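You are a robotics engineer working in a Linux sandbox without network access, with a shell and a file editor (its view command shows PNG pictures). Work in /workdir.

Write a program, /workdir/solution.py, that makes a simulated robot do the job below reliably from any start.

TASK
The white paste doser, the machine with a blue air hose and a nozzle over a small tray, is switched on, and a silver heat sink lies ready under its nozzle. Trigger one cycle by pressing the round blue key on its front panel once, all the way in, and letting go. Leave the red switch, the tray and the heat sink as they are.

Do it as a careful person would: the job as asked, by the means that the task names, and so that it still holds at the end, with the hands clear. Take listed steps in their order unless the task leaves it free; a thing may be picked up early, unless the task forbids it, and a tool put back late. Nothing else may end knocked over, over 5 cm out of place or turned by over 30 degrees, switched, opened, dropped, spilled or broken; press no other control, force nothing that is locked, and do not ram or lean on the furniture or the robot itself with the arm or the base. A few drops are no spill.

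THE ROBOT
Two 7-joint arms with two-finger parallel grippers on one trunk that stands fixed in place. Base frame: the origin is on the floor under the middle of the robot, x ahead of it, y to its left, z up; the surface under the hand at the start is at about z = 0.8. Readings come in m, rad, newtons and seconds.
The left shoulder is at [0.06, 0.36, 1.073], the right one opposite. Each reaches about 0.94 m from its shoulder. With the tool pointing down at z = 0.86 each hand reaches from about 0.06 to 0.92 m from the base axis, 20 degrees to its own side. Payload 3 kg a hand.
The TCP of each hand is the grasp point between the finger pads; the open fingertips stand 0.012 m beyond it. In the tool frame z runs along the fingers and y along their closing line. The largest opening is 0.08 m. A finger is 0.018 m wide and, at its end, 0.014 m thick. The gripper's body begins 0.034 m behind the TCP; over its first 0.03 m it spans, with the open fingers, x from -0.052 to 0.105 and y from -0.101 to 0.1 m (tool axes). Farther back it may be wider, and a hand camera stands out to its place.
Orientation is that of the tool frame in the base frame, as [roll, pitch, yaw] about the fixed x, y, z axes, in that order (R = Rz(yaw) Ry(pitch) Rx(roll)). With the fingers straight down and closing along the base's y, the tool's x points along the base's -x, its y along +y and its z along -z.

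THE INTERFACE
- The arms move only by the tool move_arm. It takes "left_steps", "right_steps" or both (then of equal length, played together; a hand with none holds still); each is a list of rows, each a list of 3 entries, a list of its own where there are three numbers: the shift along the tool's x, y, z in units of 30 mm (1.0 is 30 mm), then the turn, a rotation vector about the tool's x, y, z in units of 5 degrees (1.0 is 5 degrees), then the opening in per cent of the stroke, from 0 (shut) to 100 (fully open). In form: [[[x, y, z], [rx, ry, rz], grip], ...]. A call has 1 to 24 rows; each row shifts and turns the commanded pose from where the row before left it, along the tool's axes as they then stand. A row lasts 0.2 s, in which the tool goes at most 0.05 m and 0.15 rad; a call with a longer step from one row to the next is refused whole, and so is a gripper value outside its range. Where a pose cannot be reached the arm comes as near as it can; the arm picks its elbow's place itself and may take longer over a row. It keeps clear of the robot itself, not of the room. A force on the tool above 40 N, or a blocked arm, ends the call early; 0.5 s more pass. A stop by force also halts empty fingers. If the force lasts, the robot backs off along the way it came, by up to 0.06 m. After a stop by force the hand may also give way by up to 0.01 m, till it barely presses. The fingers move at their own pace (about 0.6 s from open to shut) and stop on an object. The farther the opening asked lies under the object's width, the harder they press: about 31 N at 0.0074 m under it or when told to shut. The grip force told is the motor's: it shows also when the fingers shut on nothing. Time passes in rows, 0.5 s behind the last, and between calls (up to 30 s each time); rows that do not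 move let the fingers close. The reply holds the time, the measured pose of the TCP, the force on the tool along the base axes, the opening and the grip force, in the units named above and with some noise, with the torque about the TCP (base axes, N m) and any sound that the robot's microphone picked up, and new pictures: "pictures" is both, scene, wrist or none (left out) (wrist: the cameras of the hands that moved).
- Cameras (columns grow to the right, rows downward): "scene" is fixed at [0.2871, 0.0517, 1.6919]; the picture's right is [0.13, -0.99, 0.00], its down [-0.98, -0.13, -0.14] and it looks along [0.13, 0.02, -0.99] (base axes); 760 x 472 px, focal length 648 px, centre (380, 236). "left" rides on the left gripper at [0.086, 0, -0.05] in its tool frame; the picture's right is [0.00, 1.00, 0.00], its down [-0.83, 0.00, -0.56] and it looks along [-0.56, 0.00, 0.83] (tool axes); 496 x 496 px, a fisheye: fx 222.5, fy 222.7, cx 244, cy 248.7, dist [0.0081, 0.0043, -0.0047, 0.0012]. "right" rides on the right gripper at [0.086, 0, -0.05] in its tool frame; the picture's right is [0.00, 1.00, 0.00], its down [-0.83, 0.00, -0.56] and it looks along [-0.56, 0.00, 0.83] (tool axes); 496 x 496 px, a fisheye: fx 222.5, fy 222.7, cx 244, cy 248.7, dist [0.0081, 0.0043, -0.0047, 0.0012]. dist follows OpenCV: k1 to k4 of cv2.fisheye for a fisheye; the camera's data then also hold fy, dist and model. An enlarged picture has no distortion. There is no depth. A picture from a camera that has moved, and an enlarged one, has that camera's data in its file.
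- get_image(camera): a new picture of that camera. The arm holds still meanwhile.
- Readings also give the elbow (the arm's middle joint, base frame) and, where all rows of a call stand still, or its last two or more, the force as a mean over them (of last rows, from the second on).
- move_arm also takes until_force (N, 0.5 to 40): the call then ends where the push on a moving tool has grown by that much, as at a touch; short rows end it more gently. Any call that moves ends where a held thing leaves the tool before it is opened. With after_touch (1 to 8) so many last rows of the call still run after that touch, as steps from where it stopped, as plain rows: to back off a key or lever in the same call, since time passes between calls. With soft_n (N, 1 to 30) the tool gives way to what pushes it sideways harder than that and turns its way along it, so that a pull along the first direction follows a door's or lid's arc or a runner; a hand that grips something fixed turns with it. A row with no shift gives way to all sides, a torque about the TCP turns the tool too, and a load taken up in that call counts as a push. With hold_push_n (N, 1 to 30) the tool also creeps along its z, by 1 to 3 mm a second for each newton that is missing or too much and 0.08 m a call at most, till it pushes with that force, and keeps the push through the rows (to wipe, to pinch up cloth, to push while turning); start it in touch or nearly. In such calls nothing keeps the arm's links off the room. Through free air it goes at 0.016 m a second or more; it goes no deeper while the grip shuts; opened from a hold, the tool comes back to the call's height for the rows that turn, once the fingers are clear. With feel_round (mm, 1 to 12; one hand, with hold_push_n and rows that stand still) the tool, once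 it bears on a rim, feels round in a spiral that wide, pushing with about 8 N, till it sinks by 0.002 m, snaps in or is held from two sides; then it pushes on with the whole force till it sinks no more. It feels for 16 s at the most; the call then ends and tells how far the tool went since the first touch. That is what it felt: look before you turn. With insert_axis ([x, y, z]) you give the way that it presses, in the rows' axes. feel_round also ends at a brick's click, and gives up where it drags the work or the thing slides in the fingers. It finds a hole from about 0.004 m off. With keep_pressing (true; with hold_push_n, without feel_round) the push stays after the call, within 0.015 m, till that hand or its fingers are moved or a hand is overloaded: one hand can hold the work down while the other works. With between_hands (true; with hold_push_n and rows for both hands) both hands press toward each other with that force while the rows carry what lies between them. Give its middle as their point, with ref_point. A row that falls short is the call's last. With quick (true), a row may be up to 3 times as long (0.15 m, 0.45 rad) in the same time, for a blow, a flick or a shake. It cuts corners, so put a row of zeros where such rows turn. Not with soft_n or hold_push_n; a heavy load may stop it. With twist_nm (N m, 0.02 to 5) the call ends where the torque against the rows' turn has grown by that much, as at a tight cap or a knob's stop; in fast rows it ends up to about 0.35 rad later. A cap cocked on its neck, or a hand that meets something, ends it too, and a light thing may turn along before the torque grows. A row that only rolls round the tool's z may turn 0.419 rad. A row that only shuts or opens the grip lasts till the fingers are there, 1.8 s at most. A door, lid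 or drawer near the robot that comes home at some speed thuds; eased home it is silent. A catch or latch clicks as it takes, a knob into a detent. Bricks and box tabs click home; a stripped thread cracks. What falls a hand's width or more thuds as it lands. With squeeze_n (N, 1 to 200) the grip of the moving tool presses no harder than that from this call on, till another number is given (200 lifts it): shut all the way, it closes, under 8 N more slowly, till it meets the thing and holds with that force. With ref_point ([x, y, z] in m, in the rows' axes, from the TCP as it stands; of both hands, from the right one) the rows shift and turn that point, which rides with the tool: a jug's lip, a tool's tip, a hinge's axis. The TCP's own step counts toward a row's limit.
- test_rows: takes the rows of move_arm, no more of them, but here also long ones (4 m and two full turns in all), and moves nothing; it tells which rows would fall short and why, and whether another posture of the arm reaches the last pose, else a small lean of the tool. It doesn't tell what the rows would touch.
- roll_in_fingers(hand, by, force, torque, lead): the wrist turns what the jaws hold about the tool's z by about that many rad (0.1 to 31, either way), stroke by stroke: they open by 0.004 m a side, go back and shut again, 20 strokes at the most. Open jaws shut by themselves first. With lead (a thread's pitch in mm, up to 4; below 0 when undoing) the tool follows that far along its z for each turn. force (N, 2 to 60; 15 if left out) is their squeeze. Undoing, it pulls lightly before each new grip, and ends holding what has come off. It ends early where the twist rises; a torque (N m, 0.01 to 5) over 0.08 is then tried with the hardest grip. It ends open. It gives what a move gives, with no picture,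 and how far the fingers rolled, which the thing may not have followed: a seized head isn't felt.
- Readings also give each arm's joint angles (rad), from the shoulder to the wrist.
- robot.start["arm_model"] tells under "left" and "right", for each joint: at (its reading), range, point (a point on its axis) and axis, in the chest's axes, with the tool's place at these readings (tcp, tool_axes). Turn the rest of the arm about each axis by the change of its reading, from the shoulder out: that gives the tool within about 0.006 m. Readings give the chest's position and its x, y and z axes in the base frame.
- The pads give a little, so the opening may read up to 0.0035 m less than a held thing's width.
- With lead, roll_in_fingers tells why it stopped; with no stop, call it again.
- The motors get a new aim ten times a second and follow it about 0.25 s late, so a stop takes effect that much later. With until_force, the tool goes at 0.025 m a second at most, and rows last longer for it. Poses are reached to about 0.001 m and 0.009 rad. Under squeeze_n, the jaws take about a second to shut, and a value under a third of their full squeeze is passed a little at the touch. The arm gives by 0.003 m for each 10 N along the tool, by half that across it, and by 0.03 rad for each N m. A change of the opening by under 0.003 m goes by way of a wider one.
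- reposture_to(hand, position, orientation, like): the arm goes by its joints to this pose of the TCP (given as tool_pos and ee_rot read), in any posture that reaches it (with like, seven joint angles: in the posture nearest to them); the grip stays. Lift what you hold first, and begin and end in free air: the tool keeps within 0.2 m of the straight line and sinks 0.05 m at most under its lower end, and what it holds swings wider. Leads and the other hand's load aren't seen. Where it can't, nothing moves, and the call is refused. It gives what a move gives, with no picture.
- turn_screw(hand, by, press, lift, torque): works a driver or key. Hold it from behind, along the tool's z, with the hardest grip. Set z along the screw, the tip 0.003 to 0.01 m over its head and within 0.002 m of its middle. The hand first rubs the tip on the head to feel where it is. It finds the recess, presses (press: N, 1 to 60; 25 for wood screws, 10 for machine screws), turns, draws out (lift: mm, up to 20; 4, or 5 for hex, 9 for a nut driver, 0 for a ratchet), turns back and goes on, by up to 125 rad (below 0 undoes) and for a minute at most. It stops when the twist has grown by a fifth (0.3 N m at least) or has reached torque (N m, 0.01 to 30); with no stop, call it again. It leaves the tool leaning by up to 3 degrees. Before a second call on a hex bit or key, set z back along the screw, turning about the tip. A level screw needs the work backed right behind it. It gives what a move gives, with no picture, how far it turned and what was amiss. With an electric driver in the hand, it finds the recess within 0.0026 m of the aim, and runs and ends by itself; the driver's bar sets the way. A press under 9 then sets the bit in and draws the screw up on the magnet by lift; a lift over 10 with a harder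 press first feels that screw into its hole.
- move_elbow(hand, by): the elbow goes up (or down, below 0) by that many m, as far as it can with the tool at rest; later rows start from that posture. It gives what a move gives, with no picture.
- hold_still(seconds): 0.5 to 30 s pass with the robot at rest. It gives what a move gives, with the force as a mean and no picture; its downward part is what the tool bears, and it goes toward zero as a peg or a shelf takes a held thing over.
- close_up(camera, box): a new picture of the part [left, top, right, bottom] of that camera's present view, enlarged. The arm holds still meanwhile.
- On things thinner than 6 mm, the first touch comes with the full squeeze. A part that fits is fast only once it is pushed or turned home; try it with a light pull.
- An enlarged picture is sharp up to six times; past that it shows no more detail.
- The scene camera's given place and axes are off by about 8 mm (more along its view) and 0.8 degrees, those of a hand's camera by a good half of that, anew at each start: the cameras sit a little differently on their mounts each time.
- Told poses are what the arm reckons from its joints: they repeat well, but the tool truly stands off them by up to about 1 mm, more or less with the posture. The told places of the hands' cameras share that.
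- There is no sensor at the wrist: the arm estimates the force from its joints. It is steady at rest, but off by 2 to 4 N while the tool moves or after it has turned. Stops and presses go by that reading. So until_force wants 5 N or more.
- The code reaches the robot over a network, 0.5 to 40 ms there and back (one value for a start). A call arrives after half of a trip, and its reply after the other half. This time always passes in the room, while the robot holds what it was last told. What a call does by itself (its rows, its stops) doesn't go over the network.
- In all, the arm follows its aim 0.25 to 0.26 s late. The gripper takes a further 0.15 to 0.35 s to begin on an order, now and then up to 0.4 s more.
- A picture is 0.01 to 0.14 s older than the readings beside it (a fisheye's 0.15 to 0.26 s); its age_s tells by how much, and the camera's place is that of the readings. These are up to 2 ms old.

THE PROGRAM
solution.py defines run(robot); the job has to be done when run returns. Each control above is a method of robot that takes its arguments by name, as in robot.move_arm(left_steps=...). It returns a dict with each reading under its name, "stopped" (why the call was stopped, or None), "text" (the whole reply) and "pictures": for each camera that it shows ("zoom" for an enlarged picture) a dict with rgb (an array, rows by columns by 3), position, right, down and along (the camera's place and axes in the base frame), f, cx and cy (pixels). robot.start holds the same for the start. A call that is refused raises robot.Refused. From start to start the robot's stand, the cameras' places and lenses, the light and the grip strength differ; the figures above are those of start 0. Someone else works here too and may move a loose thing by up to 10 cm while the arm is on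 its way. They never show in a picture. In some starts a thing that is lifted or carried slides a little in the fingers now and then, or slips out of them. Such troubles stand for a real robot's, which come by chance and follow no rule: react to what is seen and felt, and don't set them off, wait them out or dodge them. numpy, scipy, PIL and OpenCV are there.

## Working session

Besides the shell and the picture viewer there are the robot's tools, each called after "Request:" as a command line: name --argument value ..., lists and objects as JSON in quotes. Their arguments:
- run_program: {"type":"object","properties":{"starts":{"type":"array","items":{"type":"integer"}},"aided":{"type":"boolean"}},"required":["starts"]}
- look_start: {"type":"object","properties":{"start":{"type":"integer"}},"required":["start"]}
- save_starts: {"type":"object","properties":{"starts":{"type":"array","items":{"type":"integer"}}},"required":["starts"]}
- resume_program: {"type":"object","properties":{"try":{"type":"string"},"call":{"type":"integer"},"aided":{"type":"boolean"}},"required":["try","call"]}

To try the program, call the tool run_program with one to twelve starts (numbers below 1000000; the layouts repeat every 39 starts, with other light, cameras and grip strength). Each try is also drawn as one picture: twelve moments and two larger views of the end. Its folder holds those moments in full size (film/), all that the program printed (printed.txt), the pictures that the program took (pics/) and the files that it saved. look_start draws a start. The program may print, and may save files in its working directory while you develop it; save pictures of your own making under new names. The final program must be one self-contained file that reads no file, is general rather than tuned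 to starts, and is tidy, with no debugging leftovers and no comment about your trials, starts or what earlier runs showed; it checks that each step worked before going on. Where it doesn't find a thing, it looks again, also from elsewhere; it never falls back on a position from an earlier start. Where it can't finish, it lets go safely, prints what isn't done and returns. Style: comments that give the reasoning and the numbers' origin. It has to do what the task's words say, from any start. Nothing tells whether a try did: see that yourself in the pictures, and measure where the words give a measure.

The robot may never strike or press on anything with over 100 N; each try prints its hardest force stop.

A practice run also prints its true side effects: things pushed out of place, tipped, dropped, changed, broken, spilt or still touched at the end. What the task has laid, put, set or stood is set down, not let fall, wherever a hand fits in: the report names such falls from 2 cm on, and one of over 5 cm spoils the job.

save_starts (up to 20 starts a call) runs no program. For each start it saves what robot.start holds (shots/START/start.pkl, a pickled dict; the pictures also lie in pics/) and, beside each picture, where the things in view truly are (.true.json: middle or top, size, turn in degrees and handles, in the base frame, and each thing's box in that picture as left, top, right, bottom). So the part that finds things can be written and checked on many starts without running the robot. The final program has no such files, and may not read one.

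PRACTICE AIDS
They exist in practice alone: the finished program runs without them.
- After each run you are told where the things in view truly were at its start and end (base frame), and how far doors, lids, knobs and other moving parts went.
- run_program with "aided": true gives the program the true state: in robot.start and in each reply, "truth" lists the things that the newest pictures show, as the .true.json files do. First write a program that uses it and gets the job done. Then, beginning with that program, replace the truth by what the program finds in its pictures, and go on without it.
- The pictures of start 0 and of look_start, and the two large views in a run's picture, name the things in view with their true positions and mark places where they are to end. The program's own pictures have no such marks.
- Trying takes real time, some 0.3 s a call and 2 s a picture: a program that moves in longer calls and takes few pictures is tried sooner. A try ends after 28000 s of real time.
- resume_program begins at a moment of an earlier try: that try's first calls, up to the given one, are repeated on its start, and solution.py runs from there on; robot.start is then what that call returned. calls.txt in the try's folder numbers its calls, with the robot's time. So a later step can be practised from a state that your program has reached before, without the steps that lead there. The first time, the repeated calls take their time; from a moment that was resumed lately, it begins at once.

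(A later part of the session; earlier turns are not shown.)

View /workdir/final_a.png

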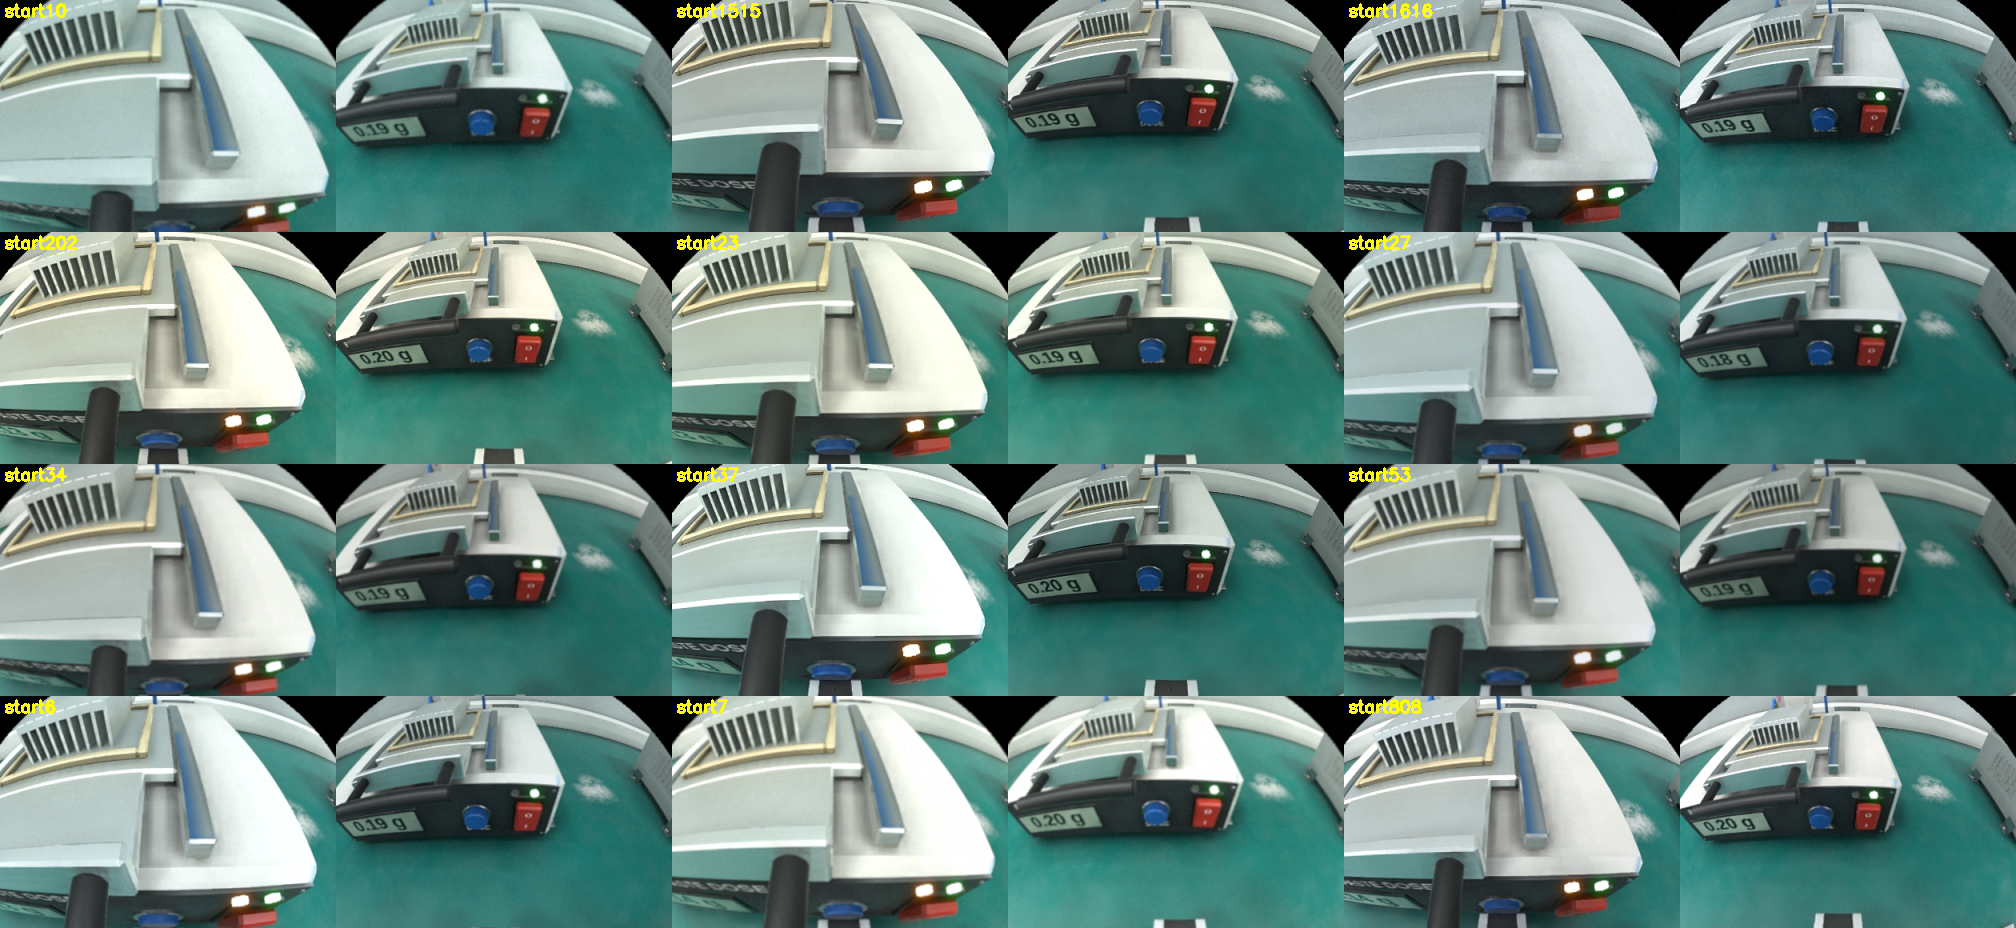

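View /workdir/runs/014_start808/film.png

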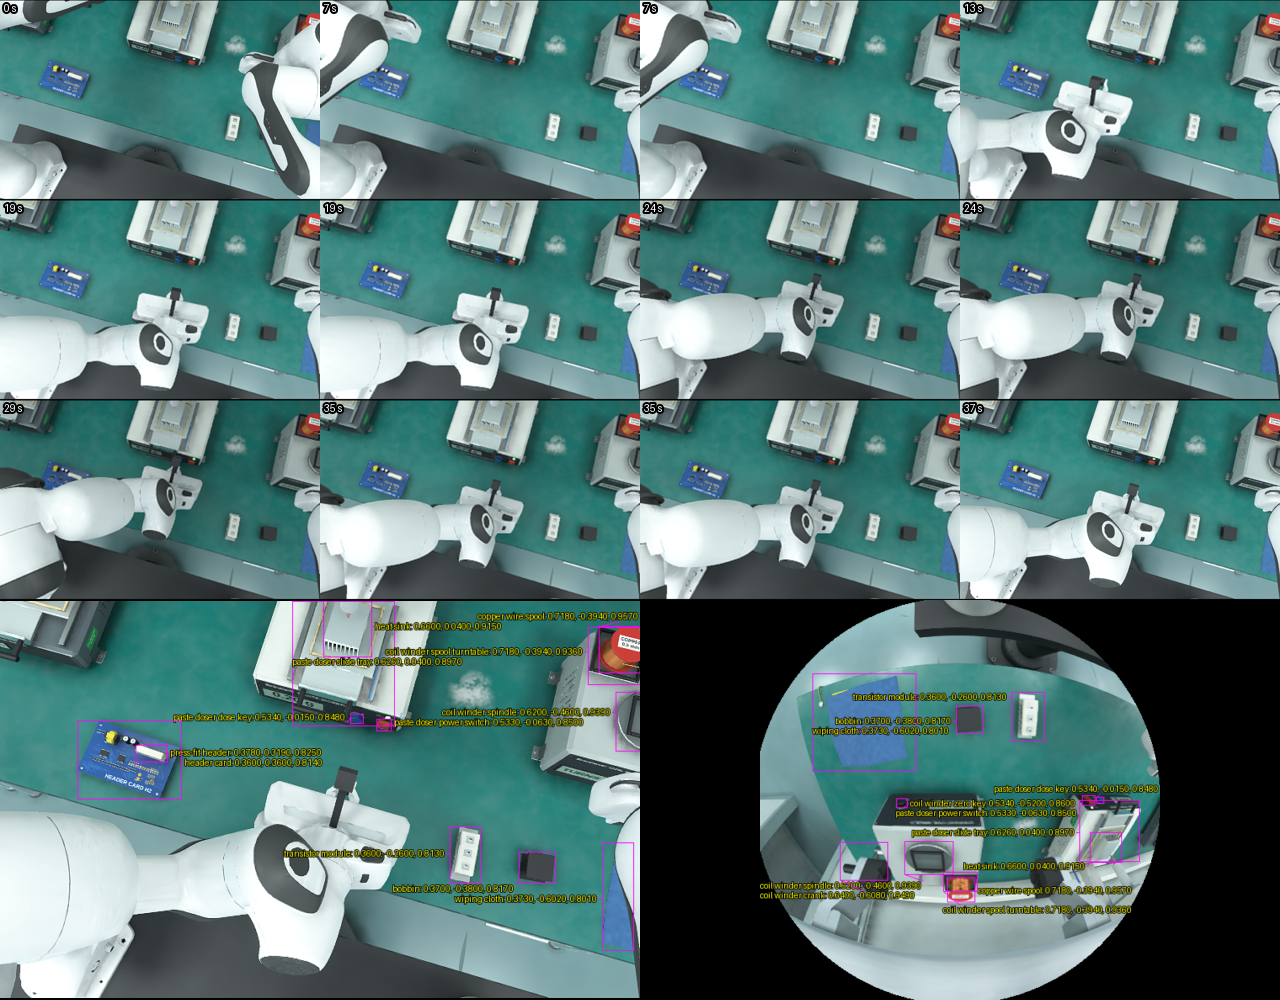

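Request:
run_program --starts '[39001,78005,117008,156009,195013,234015,273016,312019,351020]'

```text
start 39001: the program ran to its end; ended at 38 s after 40 calls; force stops 0; side effects: none; picture: runs/015_start39001/film.png
truly, at the start (base frame, m): paste doser dose key middle [0.534, 0.035, 0.848], slid to -0.0 (shut 0.0, open 0.005); paste doser slide tray middle [0.626, 0.09, 0.897], slid to 0.0 (shut 0.0, open 0.16); heat sink middle [0.66, 0.09, 0.915], turned 90.0 degrees; copper wire spool middle [0.718, -0.344, 0.957], turned -90.0 degrees; coil winder spool turntable middle [0.718, -0.344, 0.936], turned to 0.0 degrees (shut 0.0, open 360.0); press-fit header middle [0.378, 0.369, 0.825], slid to 0.0 (shut 0.0, open 0.005); coil winder spindle middle [0.62, -0.41, 0.939], turned to -0.0 degrees (shut 0.0, open 360.0); header card middle [0.36, 0.41, 0.814], turned -93.0 degrees; paste doser power switch middle [0.533, -0.013, 0.85], turned to 7.0 degrees (shut -7.0, open 7.0); transistor module middle [0.36, -0.21, 0.813], turned -87.0 degrees; coil winder zero key middle [0.534, -0.47, 0.86], slid to -0.0 (shut 0.0, open 0.005); bobbin middle [0.37, -0.33, 0.817], turned -84.0 degrees; coil winder crank middle [0.64, -0.558, 0.949], turned to -0.0 degrees (shut 0.0, open 360.0); arbor press ram middle [0.63, 0.67, 1.007], slid to -0.0 (shut 0.0, open 0.055); arbor press slide tray middle [0.602, 0.67, 0.877], slid to 0.0 (shut 0.0, open 0.17)
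truly, at the end (base frame, m): paste doser dose key middle [0.534, 0.035, 0.848], slid to -0.0 (shut 0.0, open 0.005); paste doser power switch middle [0.533, -0.013, 0.85], turned to 7.0 degrees (shut -7.0, open 7.0); paste doser slide tray middle [0.626, 0.09, 0.897], slid to 0.0 (shut 0.0, open 0.16); transistor module middle [0.36, -0.21, 0.813], turned -87.0 degrees; coil winder spindle middle [0.62, -0.41, 0.939], turned to -0.0 degrees (shut 0.0, open 360.0); heat sink middle [0.66, 0.09, 0.915], turned 90.0 degrees; coil winder zero key middle [0.534, -0.47, 0.86], slid to -0.0 (shut 0.0, open 0.005); bobbin middle [0.37, -0.33, 0.817], turned -84.0 degrees; coil winder crank middle [0.64, -0.558, 0.949], turned to -0.0 degrees (shut 0.0, open 360.0); wiping cloth middle [0.373, -0.552, 0.801], its own corners [[0.277, -0.467, 0.803], [0.287, -0.644, 0.801], [0.464, -0.635, 0.801], [0.454, -0.458, 0.801]], 100% lying open; copper wire spool middle [0.718, -0.344, 0.957], turned -90.0 degrees; coil winder spool turntable middle [0.718, -0.344, 0.936], turned to 0.0 degrees (shut 0.0, open 360.0); press-fit header middle [0.378, 0.369, 0.825], slid to 0.0 (shut 0.0, open 0.005); header card middle [0.36, 0.41, 0.814], turned -93.0 degrees
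truly, parts that move: paste doser dose key slides from 0 (shut) to 5 (open) mm: -0 at the start, -0 to 5 on the way, -0 at the end; paste doser slide tray slides from 0 (shut) to 160 (open) mm: 0 at the start, 0 to 0 on the way, 0 at the end; coil winder spool turntable turns from 0 (shut) to 360 (open) degrees: 0 at the start, 0 to 0 on the way, 0 at the end; press-fit header slides from 0 (shut) to 5 (open) mm: 0 at the start, 0 to 0 on the way, 0 at the end; coil winder spindle turns from 0 (shut) to 360 (open) degrees: -0 at the start, -0 to -0 on the way, -0 at the end; paste doser power switch turns from -7 (shut) to 7 (open) degrees: 7 at the start, 7 to 7 on the way, 7 at the end; coil winder zero key slides from 0 (shut) to 5 (open) mm: -0 at the start, -0 to -0 on the way, -0 at the end; coil winder crank turns from 0 (shut) to 360 (open) degrees: -0 at the start, -0 to -0 on the way, -0 at the end
Done: the blue key was pressed once, to its stop, and let go.

start 78005: the program ran to its end; ended at 35 s after 40 calls; force stops 0; side effects: none; picture: runs/015_start78005/film.png
truly, at the start (base frame, m): paste doser dose key middle [0.584, 0.035, 0.848], slid to -0.0 (shut 0.0, open 0.005); coil winder spindle middle [0.67, -0.41, 0.939], turned to -0.0 degrees (shut 0.0, open 360.0); transistor module middle [0.41, -0.21, 0.813], turned -87.0 degrees; copper wire spool middle [0.768, -0.344, 0.957], turned -90.0 degrees; coil winder spool turntable middle [0.768, -0.344, 0.936], turned to 0.0 degrees (shut 0.0, open 360.0); bobbin middle [0.42, -0.33, 0.817], turned -84.0 degrees; paste doser power switch middle [0.583, -0.013, 0.85], turned to 7.0 degrees (shut -7.0, open 7.0); press-fit header middle [0.428, 0.369, 0.825],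 slid to 0.0 (shut 0.0, open 0.005); coil winder zero key middle [0.584, -0.47, 0.86], slid to -0.0 (shut 0.0, open 0.005); paste doser slide tray middle [0.676, 0.09, 0.897], slid to 0.0 (shut 0.0, open 0.16); header card middle [0.41, 0.41, 0.814], turned -93.0 degrees; heat sink middle [0.71, 0.09, 0.915], turned 90.0 degrees; coil winder crank middle [0.69, -0.557, 0.949], turned to -0.0 degrees (shut 0.0, open 360.0); wiping cloth middle [0.423, -0.552, 0.801], its own corners [[0.327, -0.467, 0.803], [0.337, -0.643, 0.801], [0.514, -0.634, 0.801], [0.504, -0.458, 0.801]], 100% lying open
truly, at the end (base frame, m): paste doser dose key middle [0.584, 0.035, 0.848], slid to -0.0 (shut 0.0, open 0.005); paste doser power switch middle [0.583, -0.013, 0.85], turned to 7.0 degrees (shut -7.0, open 7.0); paste doser slide tray middle [0.676, 0.09, 0.897], slid to 0.0 (shut 0.0, open 0.16); transistor module middle [0.41, -0.21, 0.813], turned -87.0 degrees; heat sink middle [0.71, 0.09, 0.915], turned 90.0 degrees; bobbin middle [0.42, -0.33, 0.817], turned -84.0 degrees; coil winder spindle middle [0.67, -0.41, 0.939], turned to -0.0 degrees (shut 0.0, open 360.0); coil winder zero key middle [0.584, -0.47, 0.86], slid to -0.0 (shut 0.0, open 0.005); wiping cloth middle [0.423, -0.552, 0.801], its own corners [[0.327, -0.467, 0.803], [0.337, -0.643, 0.801], [0.514, -0.634, 0.801], [0.504, -0.458, 0.801]], 100% lying open; coil winder crank middle [0.69, -0.557, 0.949], turned to -0.0 degrees (shut 0.0, open 360.0); press-fit header middle [0.428, 0.369, 0.825], slid to 0.0 (shut 0.0, open 0.005); copper wire spool middle [0.768, -0.344, 0.957], turned -90.0 degrees; coil winder spool turntable middle [0.768, -0.344, 0.936], turned to 0.0 degrees (shut 0.0, open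 360.0); header card middle [0.41, 0.41, 0.814], turned -93.0 degrees
truly, parts that move: paste doser dose key slides from 0 (shut) to 5 (open) mm: -0 at the start, -0 to 5 on the way, -0 at the end; coil winder spindle turns from 0 (shut) to 360 (open) degrees: -0 at the start, -0 to -0 on the way, -0 at the end; coil winder spool turntable turns from 0 (shut) to 360 (open) degrees: 0 at the start, 0 to 0 on the way, 0 at the end; paste doser power switch turns from -7 (shut) to 7 (open) degrees: 7 at the start, 7 to 7 on the way, 7 at the end; press-fit header slides from 0 (shut) to 5 (open) mm: 0 at the start, 0 to 0 on the way, 0 at the end; coil winder zero key slides from 0 (shut) to 5 (open) mm: -0 at the start, -0 to -0 on the way, -0 at the end; paste doser slide tray slides from 0 (shut) to 160 (open) mm: 0 at the start, 0 to 0 on the way, 0 at the end; coil winder crank turns from 0 (shut) to 360 (open) degrees: -0 at the start, -0 to -0 on the way, -0 at the end
Done: the blue key was pressed once, to its stop, and let go.

start 117008: the program ran to its end; ended at 36 s after 40 calls; force stops 0; side effects: none; picture: runs/015_start117008/film.png
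truly, at the start (base frame, m): paste doser dose key middle [0.584, 0.035, 0.848], slid to -0.0 (shut 0.0, open 0.005); coil winder spindle middle [0.67, -0.41, 0.939], turned to -0.0 degrees (shut 0.0, open 360.0); transistor module middle [0.41, -0.21, 0.813], turned -87.0 degrees; copper wire spool middle [0.768, -0.344, 0.957], turned -90.0 degrees; bobbin middle [0.42, -0.33, 0.817], turned -84.0 degrees; paste doser power switch middle [0.583, -0.013, 0.85], turned to 7.0 degrees (shut -7.0, open 7.0); coil winder spool turntable middle [0.768, -0.344, 0.936], turned to 0.0 degrees (shut 0.0, open 360.0); paste doser slide tray middle [0.676, 0.09, 0.897], slid to 0.0 (shut 0.0, open 0.16); heat sink middle [0.71, 0.09, 0.915], turned 90.0 degrees; coil winder zero key middle [0.584, -0.47, 0.86], slid to -0.0 (shut 0.0, open 0.005); arbor press lever middle [0.677, 0.551, 1.178], turned to -0.0 degrees (shut 0.0, open 75.0); press-fit header middle [0.428, 0.369, 0.825], slid to 0.0 (shut 0.0, open 0.005); header card middle [0.41, 0.41, 0.814], turned -93.0 degrees; coil winder crank middle [0.69, -0.557, 0.949], turned to -0.0 degrees (shut 0.0, open 360.0); arbor press ram middle [0.68, 0.67, 1.007], slid to -0.0 (shut 0.0, open 0.055); wiping cloth middle [0.423, -0.552, 0.801], its own corners [[0.327, -0.467, 0.803], [0.337, -0.643, 0.801], [0.514, -0.634, 0.801], [0.504, -0.458, 0.801]], 100% lying open
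truly, at the end (base frame, m): paste doser dose key middle [0.584, 0.035, 0.848], slid to -0.0 (shut 0.0, open 0.005); paste doser power switch middle [0.583, -0.013, 0.85], turned to 7.0 degrees (shut -7.0, open 7.0); paste doser slide tray middle [0.676, 0.09, 0.897], slid to 0.0 (shut 0.0, open 0.16); transistor module middle [0.41, -0.21, 0.813], turned -87.0 degrees; heat sink middle [0.71, 0.09, 0.915], turned 90.0 degrees; bobbin middle [0.42, -0.33, 0.817], turned -84.0 degrees; coil winder spindle middle [0.67, -0.41, 0.939], turned to -0.0 degrees (shut 0.0, open 360.0); coil winder zero key middle [0.584, -0.47, 0.86], slid to -0.0 (shut 0.0, open 0.005); wiping cloth middle [0.423, -0.552, 0.801], its own corners [[0.327, -0.467, 0.803], [0.337, -0.643, 0.801], [0.514, -0.634, 0.801], [0.504, -0.458, 0.801]], 100% lying open; coil winder crank middle [0.69, -0.557, 0.949], turned to -0.0 degrees (shut 0.0, open 360.0); press-fit header middle [0.428, 0.369, 0.825], slid to 0.0 (shut 0.0, open 0.005); copper wire spool middle [0.768, -0.344, 0.957], turned -90.0 degrees; coil winder spool turntable middle [0.768, -0.344, 0.936], turned to 0.0 degrees (shut 0.0, open 360.0); header card middle [0.41, 0.41, 0.814], turned -93.0 degrees
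truly, parts that move: paste doser dose key slides from 0 (shut) to 5 (open) mm: -0 at the start, -0 to 5 on the way, -0 at the end; coil winder spindle turns from 0 (shut) to 360 (open) degrees: -0 at the start, -0 to -0 on the way, -0 at the end; paste doser power switch turns from -7 (shut) to 7 (open) degrees: 7 at the start, 7 to 7 on the way, 7 at the end; coil winder spool turntable turns from 0 (shut) to 360 (open) degrees: 0 at the start, 0 to 0 on the way, 0 at the end; paste doser slide tray slides from 0 (shut) to 160 (open) mm: 0 at the start, 0 to 0 on the way, 0 at the end; coil winder zero key slides from 0 (shut) to 5 (open) mm: -0 at the start, -0 to -0 on the way, -0 at the end; arbor press lever turns from 0 (shut) to 75 (open) degrees: -0 at the start, -0 to -0 on the way, -0 at the end; press-fit header slides from 0 (shut) to 5 (open) mm: 0 at the start, 0 to 0 on the way, 0 at the end
Done: the blue key was pressed once, to its stop, and let go.

start 156009: the program ran to its end; ended at 37 s after 40 calls; force stops 0; side effects: none; picture: runs/015_start156009/film.png
truly, at the start (base frame, m): paste doser dose key middle [0.584, 0.085, 0.848], slid to -0.0 (shut 0.0, open 0.005); press-fit header middle [0.428, 0.419, 0.825], slid to 0.0 (shut 0.0, open 0.005); copper wire spool middle [0.768, -0.294, 0.957], turned -90.0 degrees; coil winder spindle middle [0.67, -0.36, 0.939], turned to -0.0 degrees (shut 0.0, open 360.0); paste doser slide tray middle [0.676, 0.14, 0.897], slid to 0.0 (shut 0.0, open 0.16); coil winder spool turntable middle [0.768, -0.294, 0.936], turned to 0.0 degrees (shut 0.0, open 360.0); header card middle [0.41, 0.46, 0.814], turned -93.0 degrees; heat sink middle [0.71, 0.14, 0.915], turned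 90.0 degrees; paste doser power switch middle [0.583, 0.037, 0.85], turned to 7.0 degrees (shut -7.0, open 7.0); transistor module middle [0.41, -0.16, 0.813], turned -87.0 degrees; bobbin middle [0.42, -0.28, 0.817], turned -84.0 degrees; coil winder zero key middle [0.584, -0.42, 0.86], slid to -0.0 (shut 0.0, open 0.005); coil winder crank middle [0.69, -0.507, 0.949], turned to -0.0 degrees (shut 0.0, open 360.0)
truly, at the end (base frame, m): paste doser dose key middle [0.584, 0.085, 0.848], slid to -0.0 (shut 0.0, open 0.005); paste doser power switch middle [0.583, 0.037, 0.85], turned to 7.0 degrees (shut -7.0, open 7.0); paste doser slide tray middle [0.676, 0.14, 0.897], slid to 0.0 (shut 0.0, open 0.16); transistor module middle [0.41, -0.16, 0.813], turned -87.0 degrees; heat sink middle [0.71, 0.14, 0.915], turned 90.0 degrees; coil winder zero key middle [0.584, -0.42, 0.86], slid to -0.0 (shut 0.0, open 0.005); bobbin middle [0.42, -0.28, 0.817], turned -84.0 degrees; coil winder spindle middle [0.67, -0.36, 0.939], turned to -0.0 degrees (shut 0.0, open 360.0); wiping cloth middle [0.423, -0.502, 0.801], its own corners [[0.327, -0.417, 0.803], [0.337, -0.593, 0.801], [0.514, -0.584, 0.801], [0.504, -0.408, 0.801]], 100% lying open; coil winder crank middle [0.69, -0.507, 0.949], turned to -0.0 degrees (shut 0.0, open 360.0); press-fit header middle [0.428, 0.419, 0.825], slid to 0.0 (shut 0.0, open 0.005); copper wire spool middle [0.768, -0.294, 0.957], turned -90.0 degrees; coil winder spool turntable middle [0.768, -0.294, 0.936], turned to 0.0 degrees (shut 0.0, open 360.0); header card middle [0.41, 0.46, 0.814], turned -93.0 degrees
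truly, parts that move: paste doser dose key slides from 0 (shut) to 5 (open) mm: -0 at the start, -0 to 5 on the way, -0 at the end; press-fit header slides from 0 (shut) to 5 (open) mm: 0 at the start, 0 to 0 on the way, 0 at the end; coil winder spindle turns from 0 (shut) to 360 (open) degrees: -0 at the start, -0 to -0 on the way, -0 at the end; paste doser slide tray slides from 0 (shut) to 160 (open) mm: 0 at the start, 0 to 0 on the way, 0 at the end; coil winder spool turntable turns from 0 (shut) to 360 (open) degrees: 0 at the start, 0 to 0 on the way, 0 at the end; paste doser power switch turns from -7 (shut) to 7 (open) degrees: 7 at the start, 7 to 7 on the way, 7 at the end; coil winder zero key slides from 0 (shut) to 5 (open) mm: -0 at the start, -0 to -0 on the way, -0 at the end; coil winder crank turns from 0 (shut) to 360 (open) degrees: -0 at the start, -0 to -0 on the way, -0 at the end
Done: the blue key was pressed once, to its stop, and let go.

start 195013: the program ran to its end; ended at 35 s after 40 calls; force stops 0; side effects: none; picture: runs/015_start195013/film.png
truly, at the start (base frame, m): paste doser dose key middle [0.534, 0.035, 0.848], slid to -0.0 (shut 0.0, open 0.005); heat sink middle [0.66, 0.09, 0.915], turned 90.0 degrees; paste doser slide tray middle [0.626, 0.09, 0.897], slid to 0.0 (shut 0.0, open 0.16); paste doser power switch middle [0.533, -0.013, 0.85], turned to 7.0 degrees (shut -7.0, open 7.0); transistor module middle [0.36, -0.21, 0.813], turned -87.0 degrees; coil winder spindle middle [0.62, -0.41, 0.939], turned to -0.0 degrees (shut 0.0, open 360.0); copper wire spool middle [0.718, -0.344, 0.957], turned -90.0 degrees; press-fit header middle [0.378, 0.369, 0.825], slid to 0.0 (shut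 0.0, open 0.005); coil winder spool turntable middle [0.718, -0.344, 0.936], turned to 0.0 degrees (shut 0.0, open 360.0); bobbin middle [0.37, -0.33, 0.817], turned -84.0 degrees; header card middle [0.36, 0.41, 0.814], turned -93.0 degrees; coil winder zero key middle [0.534, -0.47, 0.86], slid to -0.0 (shut 0.0, open 0.005); arbor press ram middle [0.63, 0.67, 1.007], slid to -0.0 (shut 0.0, open 0.055); arbor press slide tray middle [0.601, 0.67, 0.877], slid to 0.0 (shut 0.0, open 0.17); coil winder crank middle [0.64, -0.557, 0.949], turned to -0.0 degrees (shut 0.0, open 360.0)
truly, at the end (base frame, m): paste doser dose key middle [0.534, 0.035, 0.848], slid to -0.0 (shut 0.0, open 0.005); paste doser power switch middle [0.533, -0.013, 0.85], turned to 7.0 degrees (shut -7.0, open 7.0); paste doser slide tray middle [0.626, 0.09, 0.897], slid to 0.0 (shut 0.0, open 0.16); transistor module middle [0.36, -0.21, 0.813], turned -87.0 degrees; coil winder spindle middle [0.62, -0.41, 0.939], turned to -0.0 degrees (shut 0.0, open 360.0); heat sink middle [0.66, 0.09, 0.915], turned 90.0 degrees; coil winder zero key middle [0.534, -0.47, 0.86], slid to -0.0 (shut 0.0, open 0.005); bobbin middle [0.37, -0.33, 0.817], turned -84.0 degrees; coil winder crank middle [0.64, -0.557, 0.949], turned to -0.0 degrees (shut 0.0, open 360.0); wiping cloth middle [0.373, -0.552, 0.801], its own corners [[0.277, -0.467, 0.803], [0.287, -0.643, 0.801], [0.464, -0.635, 0.801], [0.454, -0.458, 0.801]], 100% lying open; copper wire spool middle [0.718, -0.344, 0.957], turned -90.0 degrees; coil winder spool turntable middle [0.718, -0.344, 0.936], turned to 0.0 degrees (shut 0.0, open 360.0); press-fit header middle [0.378, 0.369, 0.825], slid to 0.0 (shut 0.0, open 0.005);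 header card middle [0.36, 0.41, 0.814], turned -93.0 degrees
truly, parts that move: paste doser dose key slides from 0 (shut) to 5 (open) mm: -0 at the start, -0 to 5 on the way, -0 at the end; paste doser slide tray slides from 0 (shut) to 160 (open) mm: 0 at the start, 0 to 0 on the way, 0 at the end; paste doser power switch turns from -7 (shut) to 7 (open) degrees: 7 at the start, 7 to 7 on the way, 7 at the end; coil winder spindle turns from 0 (shut) to 360 (open) degrees: -0 at the start, -0 to -0 on the way, -0 at the end; press-fit header slides from 0 (shut) to 5 (open) mm: 0 at the start, 0 to 0 on the way, 0 at the end; coil winder spool turntable turns from 0 (shut) to 360 (open) degrees: 0 at the start, 0 to 0 on the way, 0 at the end; coil winder zero key slides from 0 (shut) to 5 (open) mm: -0 at the start, -0 to -0 on the way, -0 at the end; arbor press ram slides from 0 (shut) to 55 (open) mm: -0 at the start, -0 to -0 on the way, -0 at the end
Done: the blue key was pressed once, to its stop, and let go.

start 234015: the program ran to its end; ended at 37 s after 40 calls; force stops 1, the hardest at 40 N; side effects: none; picture: runs/015_start234015/film.png
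truly, at the start (base frame, m): paste doser dose key middle [0.584, 0.085, 0.848], slid to -0.0 (shut 0.0, open 0.005); press-fit header middle [0.428, 0.419, 0.825], slid to 0.0 (shut 0.0, open 0.005); paste doser power switch middle [0.583, 0.037, 0.85], turned to 7.0 degrees (shut -7.0, open 7.0); copper wire spool middle [0.768, -0.294, 0.957], turned -90.0 degrees; coil winder spindle middle [0.67, -0.36, 0.939], turned to -0.0 degrees (shut 0.0, open 360.0); header card middle [0.41, 0.46, 0.814], turned -93.0 degrees; transistor module middle [0.41, -0.16, 0.813], turned -87.0 degrees; coil winder spool turntable middle [0.768, -0.294, 0.936], turned to 0.0 degrees (shut 0.0, open 360.0); bobbin middle [0.42, -0.28, 0.817], turned -84.0 degrees; paste doser slide tray middle [0.676, 0.14, 0.897], slid to 0.0 (shut 0.0, open 0.16); heat sink middle [0.71, 0.14, 0.915], turned 90.0 degrees; coil winder zero key middle [0.584, -0.42, 0.86], slid to -0.0 (shut 0.0, open 0.005); coil winder crank middle [0.69, -0.507, 0.949], turned to -0.0 degrees (shut 0.0, open 360.0)
truly, at the end (base frame, m): paste doser dose key middle [0.584, 0.085, 0.848], slid to -0.0 (shut 0.0, open 0.005); paste doser power switch middle [0.583, 0.037, 0.85], turned to 7.0 degrees (shut -7.0, open 7.0); paste doser slide tray middle [0.676, 0.14, 0.897], slid to 0.0 (shut 0.0, open 0.16); transistor module middle [0.41, -0.16, 0.813], turned -87.0 degrees; heat sink middle [0.71, 0.14, 0.915], turned 90.0 degrees; coil winder zero key middle [0.584, -0.42, 0.86], slid to -0.0 (shut 0.0, open 0.005); coil winder spindle middle [0.67, -0.36, 0.939], turned to -0.0 degrees (shut 0.0, open 360.0); bobbin middle [0.42, -0.28, 0.817], turned -84.0 degrees; wiping cloth middle [0.423,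 -0.502, 0.801], its own corners [[0.327, -0.417, 0.803], [0.337, -0.593, 0.801], [0.514, -0.584, 0.801], [0.504, -0.408, 0.801]], 100% lying open; coil winder crank middle [0.69, -0.507, 0.949], turned to -0.0 degrees (shut 0.0, open 360.0); press-fit header middle [0.428, 0.419, 0.825], slid to 0.0 (shut 0.0, open 0.005); copper wire spool middle [0.768, -0.294, 0.957], turned -90.0 degrees; coil winder spool turntable middle [0.768, -0.294, 0.936], turned to 0.0 degrees (shut 0.0, open 360.0); header card middle [0.41, 0.46, 0.814], turned -93.0 degrees
truly, parts that move: paste doser dose key slides from 0 (shut) to 5 (open) mm: -0 at the start, -0 to 3.8 on the way, -0 at the end; press-fit header slides from 0 (shut) to 5 (open) mm: 0 at the start, 0 to 0 on the way, 0 at the end; paste doser power switch turns from -7 (shut) to 7 (open) degrees: 7 at the start, 7 to 7 on the way, 7 at the end; coil winder spindle turns from 0 (shut) to 360 (open) degrees: -0 at the start, -0 to -0 on the way, -0 at the end; coil winder spool turntable turns from 0 (shut) to 360 (open) degrees: 0 at the start, 0 to 0 on the way, 0 at the end; paste doser slide tray slides from 0 (shut) to 160 (open) mm: 0 at the start, 0 to 0 on the way, 0 at the end; coil winder zero key slides from 0 (shut) to 5 (open) mm: -0 at the start, -0 to -0 on the way, -0 at the end; coil winder crank turns from 0 (shut) to 360 (open) degrees: -0 at the start, -0 to -0 on the way, -0 at the end
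Done: the blue key was pressed once, to its stop, and let go.

start 273016: the program ran to its end; ended at 37 s after 40 calls; force stops 0; side effects: none; picture: runs/015_start273016/film.png
truly, at the start (base frame, m): paste doser dose key middle [0.534, 0.035, 0.848], slid to -0.0 (shut 0.0, open 0.005); copper wire spool middle [0.718, -0.344, 0.957], turned -90.0 degrees; coil winder spool turntable middle [0.718, -0.344, 0.936], turned to 0.0 degrees (shut 0.0, open 360.0); coil winder spindle middle [0.62, -0.41, 0.939], turned to -0.0 degrees (shut 0.0, open 360.0); arbor press lever middle [0.627, 0.551, 1.178], turned to -0.0 degrees (shut 0.0, open 75.0); coil winder zero key middle [0.534, -0.47, 0.86], slid to -0.0 (shut 0.0, open 0.005); coil winder crank middle [0.64, -0.557, 0.949], turned to -0.0 degrees (shut 0.0, open 360.0); press-fit header middle [0.378, 0.369, 0.825], slid to 0.0 (shut 0.0, open 0.005); heat sink middle [0.66, 0.09, 0.915], turned 90.0 degrees; paste doser slide tray middle [0.626, 0.09, 0.897], slid to 0.0 (shut 0.0, open 0.16); arbor press ram middle [0.63, 0.67, 1.007], slid to -0.0 (shut 0.0, open 0.055); paste doser power switch middle [0.533, -0.013, 0.85], turned to 7.0 degrees (shut -7.0, open 7.0); bobbin middle [0.37, -0.33, 0.817], turned -84.0 degrees; header card middle [0.36, 0.41, 0.814], turned -93.0 degrees; transistor module middle [0.36, -0.21, 0.813], turned -87.0 degrees; arbor press slide tray middle [0.601, 0.67, 0.877], slid to 0.0 (shut 0.0, open 0.17)
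truly, at the end (base frame, m): paste doser dose key middle [0.534, 0.035, 0.848], slid to -0.0 (shut 0.0, open 0.005); paste doser power switch middle [0.533, -0.013, 0.85], turned to 7.0 degrees (shut -7.0, open 7.0); paste doser slide tray middle [0.626, 0.09, 0.897], slid to 0.0 (shut 0.0, open 0.16); transistor module middle [0.36, -0.21, 0.813], turned -87.0 degrees; coil winder spindle middle [0.62, -0.41, 0.939], turned to -0.0 degrees (shut 0.0, open 360.0); heat sink middle [0.66, 0.09, 0.915], turned 90.0 degrees; coil winder zero key middle [0.534, -0.47, 0.86], slid to -0.0 (shut 0.0, open 0.005); bobbin middle [0.37, -0.33, 0.817], turned -84.0 degrees; coil winder crank middle [0.64, -0.557, 0.949], turned to -0.0 degrees (shut 0.0, open 360.0); wiping cloth middle [0.373, -0.552, 0.801], its own corners [[0.277, -0.467, 0.803], [0.287, -0.643, 0.801], [0.464, -0.635, 0.801], [0.454, -0.458, 0.801]], 100% lying open; copper wire spool middle [0.718, -0.344, 0.957], turned -90.0 degrees; coil winder spool turntable middle [0.718, -0.344, 0.936], turned to 0.0 degrees (shut 0.0, open 360.0); press-fit header middle [0.378, 0.369, 0.825], slid to 0.0 (shut 0.0, open 0.005); header card middle [0.36, 0.41, 0.814], turned -93.0 degrees
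truly, parts that move: paste doser dose key slides from 0 (shut) to 5 (open) mm: -0 at the start, -0 to 5 on the way, -0 at the end; coil winder spool turntable turns from 0 (shut) to 360 (open) degrees: 0 at the start, 0 to 0 on the way, 0 at the end; coil winder spindle turns from 0 (shut) to 360 (open) degrees: -0 at the start, -0 to -0 on the way, -0 at the end; arbor press lever turns from 0 (shut) to 75 (open) degrees: -0 at the start, -0 to -0 on the way, -0 at the end; coil winder zero key slides from 0 (shut) to 5 (open) mm: -0 at the start, -0 to -0 on the way, -0 at the end; coil winder crank turns from 0 (shut) to 360 (open) degrees: -0 at the start, -0 to -0 on the way, -0 at the end; press-fit header slides from 0 (shut) to 5 (open) mm: 0 at the start, 0 to 0 on the way, 0 at the end; paste doser slide tray slides from 0 (shut) to 160 (open) mm: 0 at the start, 0 to 0 on the way, 0 at the end
Done: the blue key was pressed once, to its stop, and let go.

start 312019: the program ran to its end; ended at 37 s after 40 calls; force stops 0; side effects: none; picture: runs/015_start312019/film.png
truly, at the start (base frame, m): paste doser dose key middle [0.534, 0.035, 0.848], slid to -0.0 (shut 0.0, open 0.005); copper wire spool middle [0.718, -0.344, 0.957], turned -90.0 degrees; coil winder spool turntable middle [0.718, -0.344, 0.936], turned to 0.0 degrees (shut 0.0, open 360.0); coil winder spindle middle [0.62, -0.41, 0.939], turned to -0.0 degrees (shut 0.0, open 360.0); paste doser slide tray middle [0.626, 0.09, 0.897], slid to 0.0 (shut 0.0, open 0.16); heat sink middle [0.66, 0.09, 0.915], turned 90.0 degrees; coil winder zero key middle [0.534, -0.47, 0.86], slid to -0.0 (shut 0.0, open 0.005); press-fit header middle [0.378, 0.369, 0.825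], slid to 0.0 (shut 0.0, open 0.005); paste doser power switch middle [0.533, -0.013, 0.85], turned to 7.0 degrees (shut -7.0, open 7.0); coil winder crank middle [0.64, -0.557, 0.949], turned to -0.0 degrees (shut 0.0, open 360.0); bobbin middle [0.37, -0.33, 0.817], turned -84.0 degrees; header card middle [0.36, 0.41, 0.814], turned -93.0 degrees; transistor module middle [0.36, -0.21, 0.813], turned -87.0 degrees; arbor press ram middle [0.63, 0.67, 1.007], slid to -0.0 (shut 0.0, open 0.055); arbor press slide tray middle [0.601, 0.67, 0.877], slid to 0.0 (shut 0.0, open 0.17); wiping cloth middle [0.373, -0.552, 0.801], its own corners [[0.277, -0.467, 0.803], [0.287, -0.643, 0.801], [0.464, -0.635, 0.801], [0.454, -0.458, 0.801]], 100% lying open
truly, at the end (base frame, m): paste doser dose key middle [0.534, 0.035, 0.848], slid to -0.0 (shut 0.0, open 0.005); paste doser power switch middle [0.533, -0.013, 0.85], turned to 7.0 degrees (shut -7.0, open 7.0); paste doser slide tray middle [0.626, 0.09, 0.897], slid to 0.0 (shut 0.0, open 0.16); transistor module middle [0.36, -0.21, 0.813], turned -87.0 degrees; coil winder spindle middle [0.62, -0.41, 0.939], turned to -0.0 degrees (shut 0.0, open 360.0); heat sink middle [0.66, 0.09, 0.915], turned 90.0 degrees; coil winder zero key middle [0.534, -0.47, 0.86], slid to -0.0 (shut 0.0, open 0.005); bobbin middle [0.37, -0.33, 0.817], turned -84.0 degrees; coil winder crank middle [0.64, -0.557, 0.949], turned to -0.0 degrees (shut 0.0, open 360.0); wiping cloth middle [0.373, -0.552, 0.801], its own corners [[0.277, -0.467, 0.803], [0.287, -0.643, 0.801], [0.464, -0.635, 0.801], [0.454, -0.458, 0.801]], 100% lying open; copper wire spool middle [0.718, -0.344, 0.957], turned -90.0 degrees; coil winder spool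 turntable middle [0.718, -0.344, 0.936], turned to 0.0 degrees (shut 0.0, open 360.0); press-fit header middle [0.378, 0.369, 0.825], slid to 0.0 (shut 0.0, open 0.005); header card middle [0.36, 0.41, 0.814], turned -93.0 degrees
truly, parts that move: paste doser dose key slides from 0 (shut) to 5 (open) mm: -0 at the start, -0 to 5 on the way, -0 at the end; coil winder spool turntable turns from 0 (shut) to 360 (open) degrees: 0 at the start, 0 to 0 on the way, 0 at the end; coil winder spindle turns from 0 (shut) to 360 (open) degrees: -0 at the start, -0 to -0 on the way, -0 at the end; paste doser slide tray slides from 0 (shut) to 160 (open) mm: 0 at the start, 0 to 0 on the way, 0 at the end; coil winder zero key slides from 0 (shut) to 5 (open) mm: -0 at the start, -0 to -0 on the way, -0 at the end; press-fit header slides from 0 (shut) to 5 (open) mm: 0 at the start, 0 to 0 on the way, 0 at the end; paste doser power switch turns from -7 (shut) to 7 (open) degrees: 7 at the start, 7 to 7 on the way, 7 at the end; coil winder crank turns from 0 (shut) to 360 (open) degrees: -0 at the start, -0 to -0 on the way, -0 at the end
Done: the blue key was pressed once, to its stop, and let go.

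start 351020: the program ran to its end; ended at 36 s after 40 calls; force stops 0; side effects: none; picture: runs/015_start351020/film.png
truly, at the start (base frame, m): paste doser dose key middle [0.584, 0.035, 0.848], slid to -0.0 (shut 0.0, open 0.005); copper wire spool middle [0.768, -0.344, 0.957], turned -90.0 degrees; coil winder spindle middle [0.67, -0.41, 0.939], turned to -0.0 degrees (shut 0.0, open 360.0); coil winder spool turntable middle [0.768, -0.344, 0.936], turned to 0.0 degrees (shut 0.0, open 360.0); paste doser slide tray middle [0.676, 0.09, 0.897], slid to 0.0 (shut 0.0, open 0.16); heat sink middle [0.71, 0.09, 0.915], turned 90.0 degrees; coil winder zero key middle [0.584, -0.47, 0.86], slid to -0.0 (shut 0.0, open 0.005); press-fit header middle [0.428, 0.369, 0.825], slid to 0.0 (shut 0.0, open 0.005); coil winder crank middle [0.69, -0.557, 0.949], turned to -0.0 degrees (shut 0.0, open 360.0); bobbin middle [0.42, -0.33, 0.817], turned -84.0 degrees; paste doser power switch middle [0.583, -0.013, 0.85], turned to 7.0 degrees (shut -7.0, open 7.0); transistor module middle [0.41, -0.21, 0.813], turned -87.0 degrees; header card middle [0.41, 0.41, 0.814], turned -93.0 degrees; arbor press lever middle [0.677, 0.551, 1.178], turned to -0.0 degrees (shut 0.0, open 75.0); wiping cloth middle [0.423, -0.552, 0.801], its own corners [[0.327, -0.467, 0.803], [0.337, -0.643, 0.801], [0.514, -0.634, 0.801], [0.504, -0.458, 0.801]], 100% lying open; arbor press ram middle [0.68, 0.67, 1.007], slid to -0.0 (shut 0.0, open 0.055)
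truly, at the end (base frame, m): paste doser dose key middle [0.584, 0.035, 0.848], slid to -0.0 (shut 0.0, open 0.005); paste doser power switch middle [0.583, -0.013, 0.85], turned to 7.0 degrees (shut -7.0, open 7.0); paste doser slide tray middle [0.676, 0.09, 0.897], slid to 0.0 (shut 0.0, open 0.16); transistor module middle [0.41, -0.21, 0.813], turned -87.0 degrees; heat sink middle [0.71, 0.09, 0.915], turned 90.0 degrees; bobbin middle [0.42, -0.33, 0.817], turned -84.0 degrees; coil winder spindle middle [0.67, -0.41, 0.939], turned to -0.0 degrees (shut 0.0, open 360.0); coil winder zero key middle [0.584, -0.47, 0.86], slid to -0.0 (shut 0.0, open 0.005); wiping cloth middle [0.423, -0.552, 0.801], its own corners [[0.327, -0.467, 0.803], [0.337, -0.643, 0.801], [0.514, -0.634, 0.801], [0.504, -0.458, 0.801]], 100% lying open; coil winder crank middle [0.69, -0.557, 0.949], turned to -0.0 degrees (shut 0.0, open 360.0); press-fit header middle [0.428, 0.369, 0.825], slid to 0.0 (shut 0.0, open 0.005); copper wire spool middle [0.768, -0.344, 0.957], turned -90.0 degrees; coil winder spool turntable middle [0.768, -0.344, 0.936], turned to 0.0 degrees (shut 0.0, open 360.0); header card middle [0.41, 0.41, 0.814], turned -93.0 degrees
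truly, parts that move: paste doser dose key slides from 0 (shut) to 5 (open) mm: -0 at the start, -0 to 5 on the way, -0 at the end; coil winder spindle turns from 0 (shut) to 360 (open) degrees: -0 at the start, -0 to -0 on the way, -0 at the end; coil winder spool turntable turns from 0 (shut) to 360 (open) degrees: 0 at the start, 0 to 0 on the way, 0 at the end; paste doser slide tray slides from 0 (shut) to 160 (open) mm: 0 at the start, 0 to 0 on the way, 0 at the end; coil winder zero key slides from 0 (shut) to 5 (open) mm: -0 at the start, -0 to -0 on the way, -0 at the end; press-fit header slides from 0 (shut) to 5 (open) mm: 0 at the start, 0 to 0 on the way, 0 at the end; coil winder crank turns from 0 (shut) to 360 (open) degrees: -0 at the start, -0 to -0 on the way, -0 at the end; paste doser power switch turns from -7 (shut) to 7 (open) degrees: 7 at the start, 7 to 7 on the way, 7 at the end
Done: the blue key was pressed once, to its stop, and let go.
```

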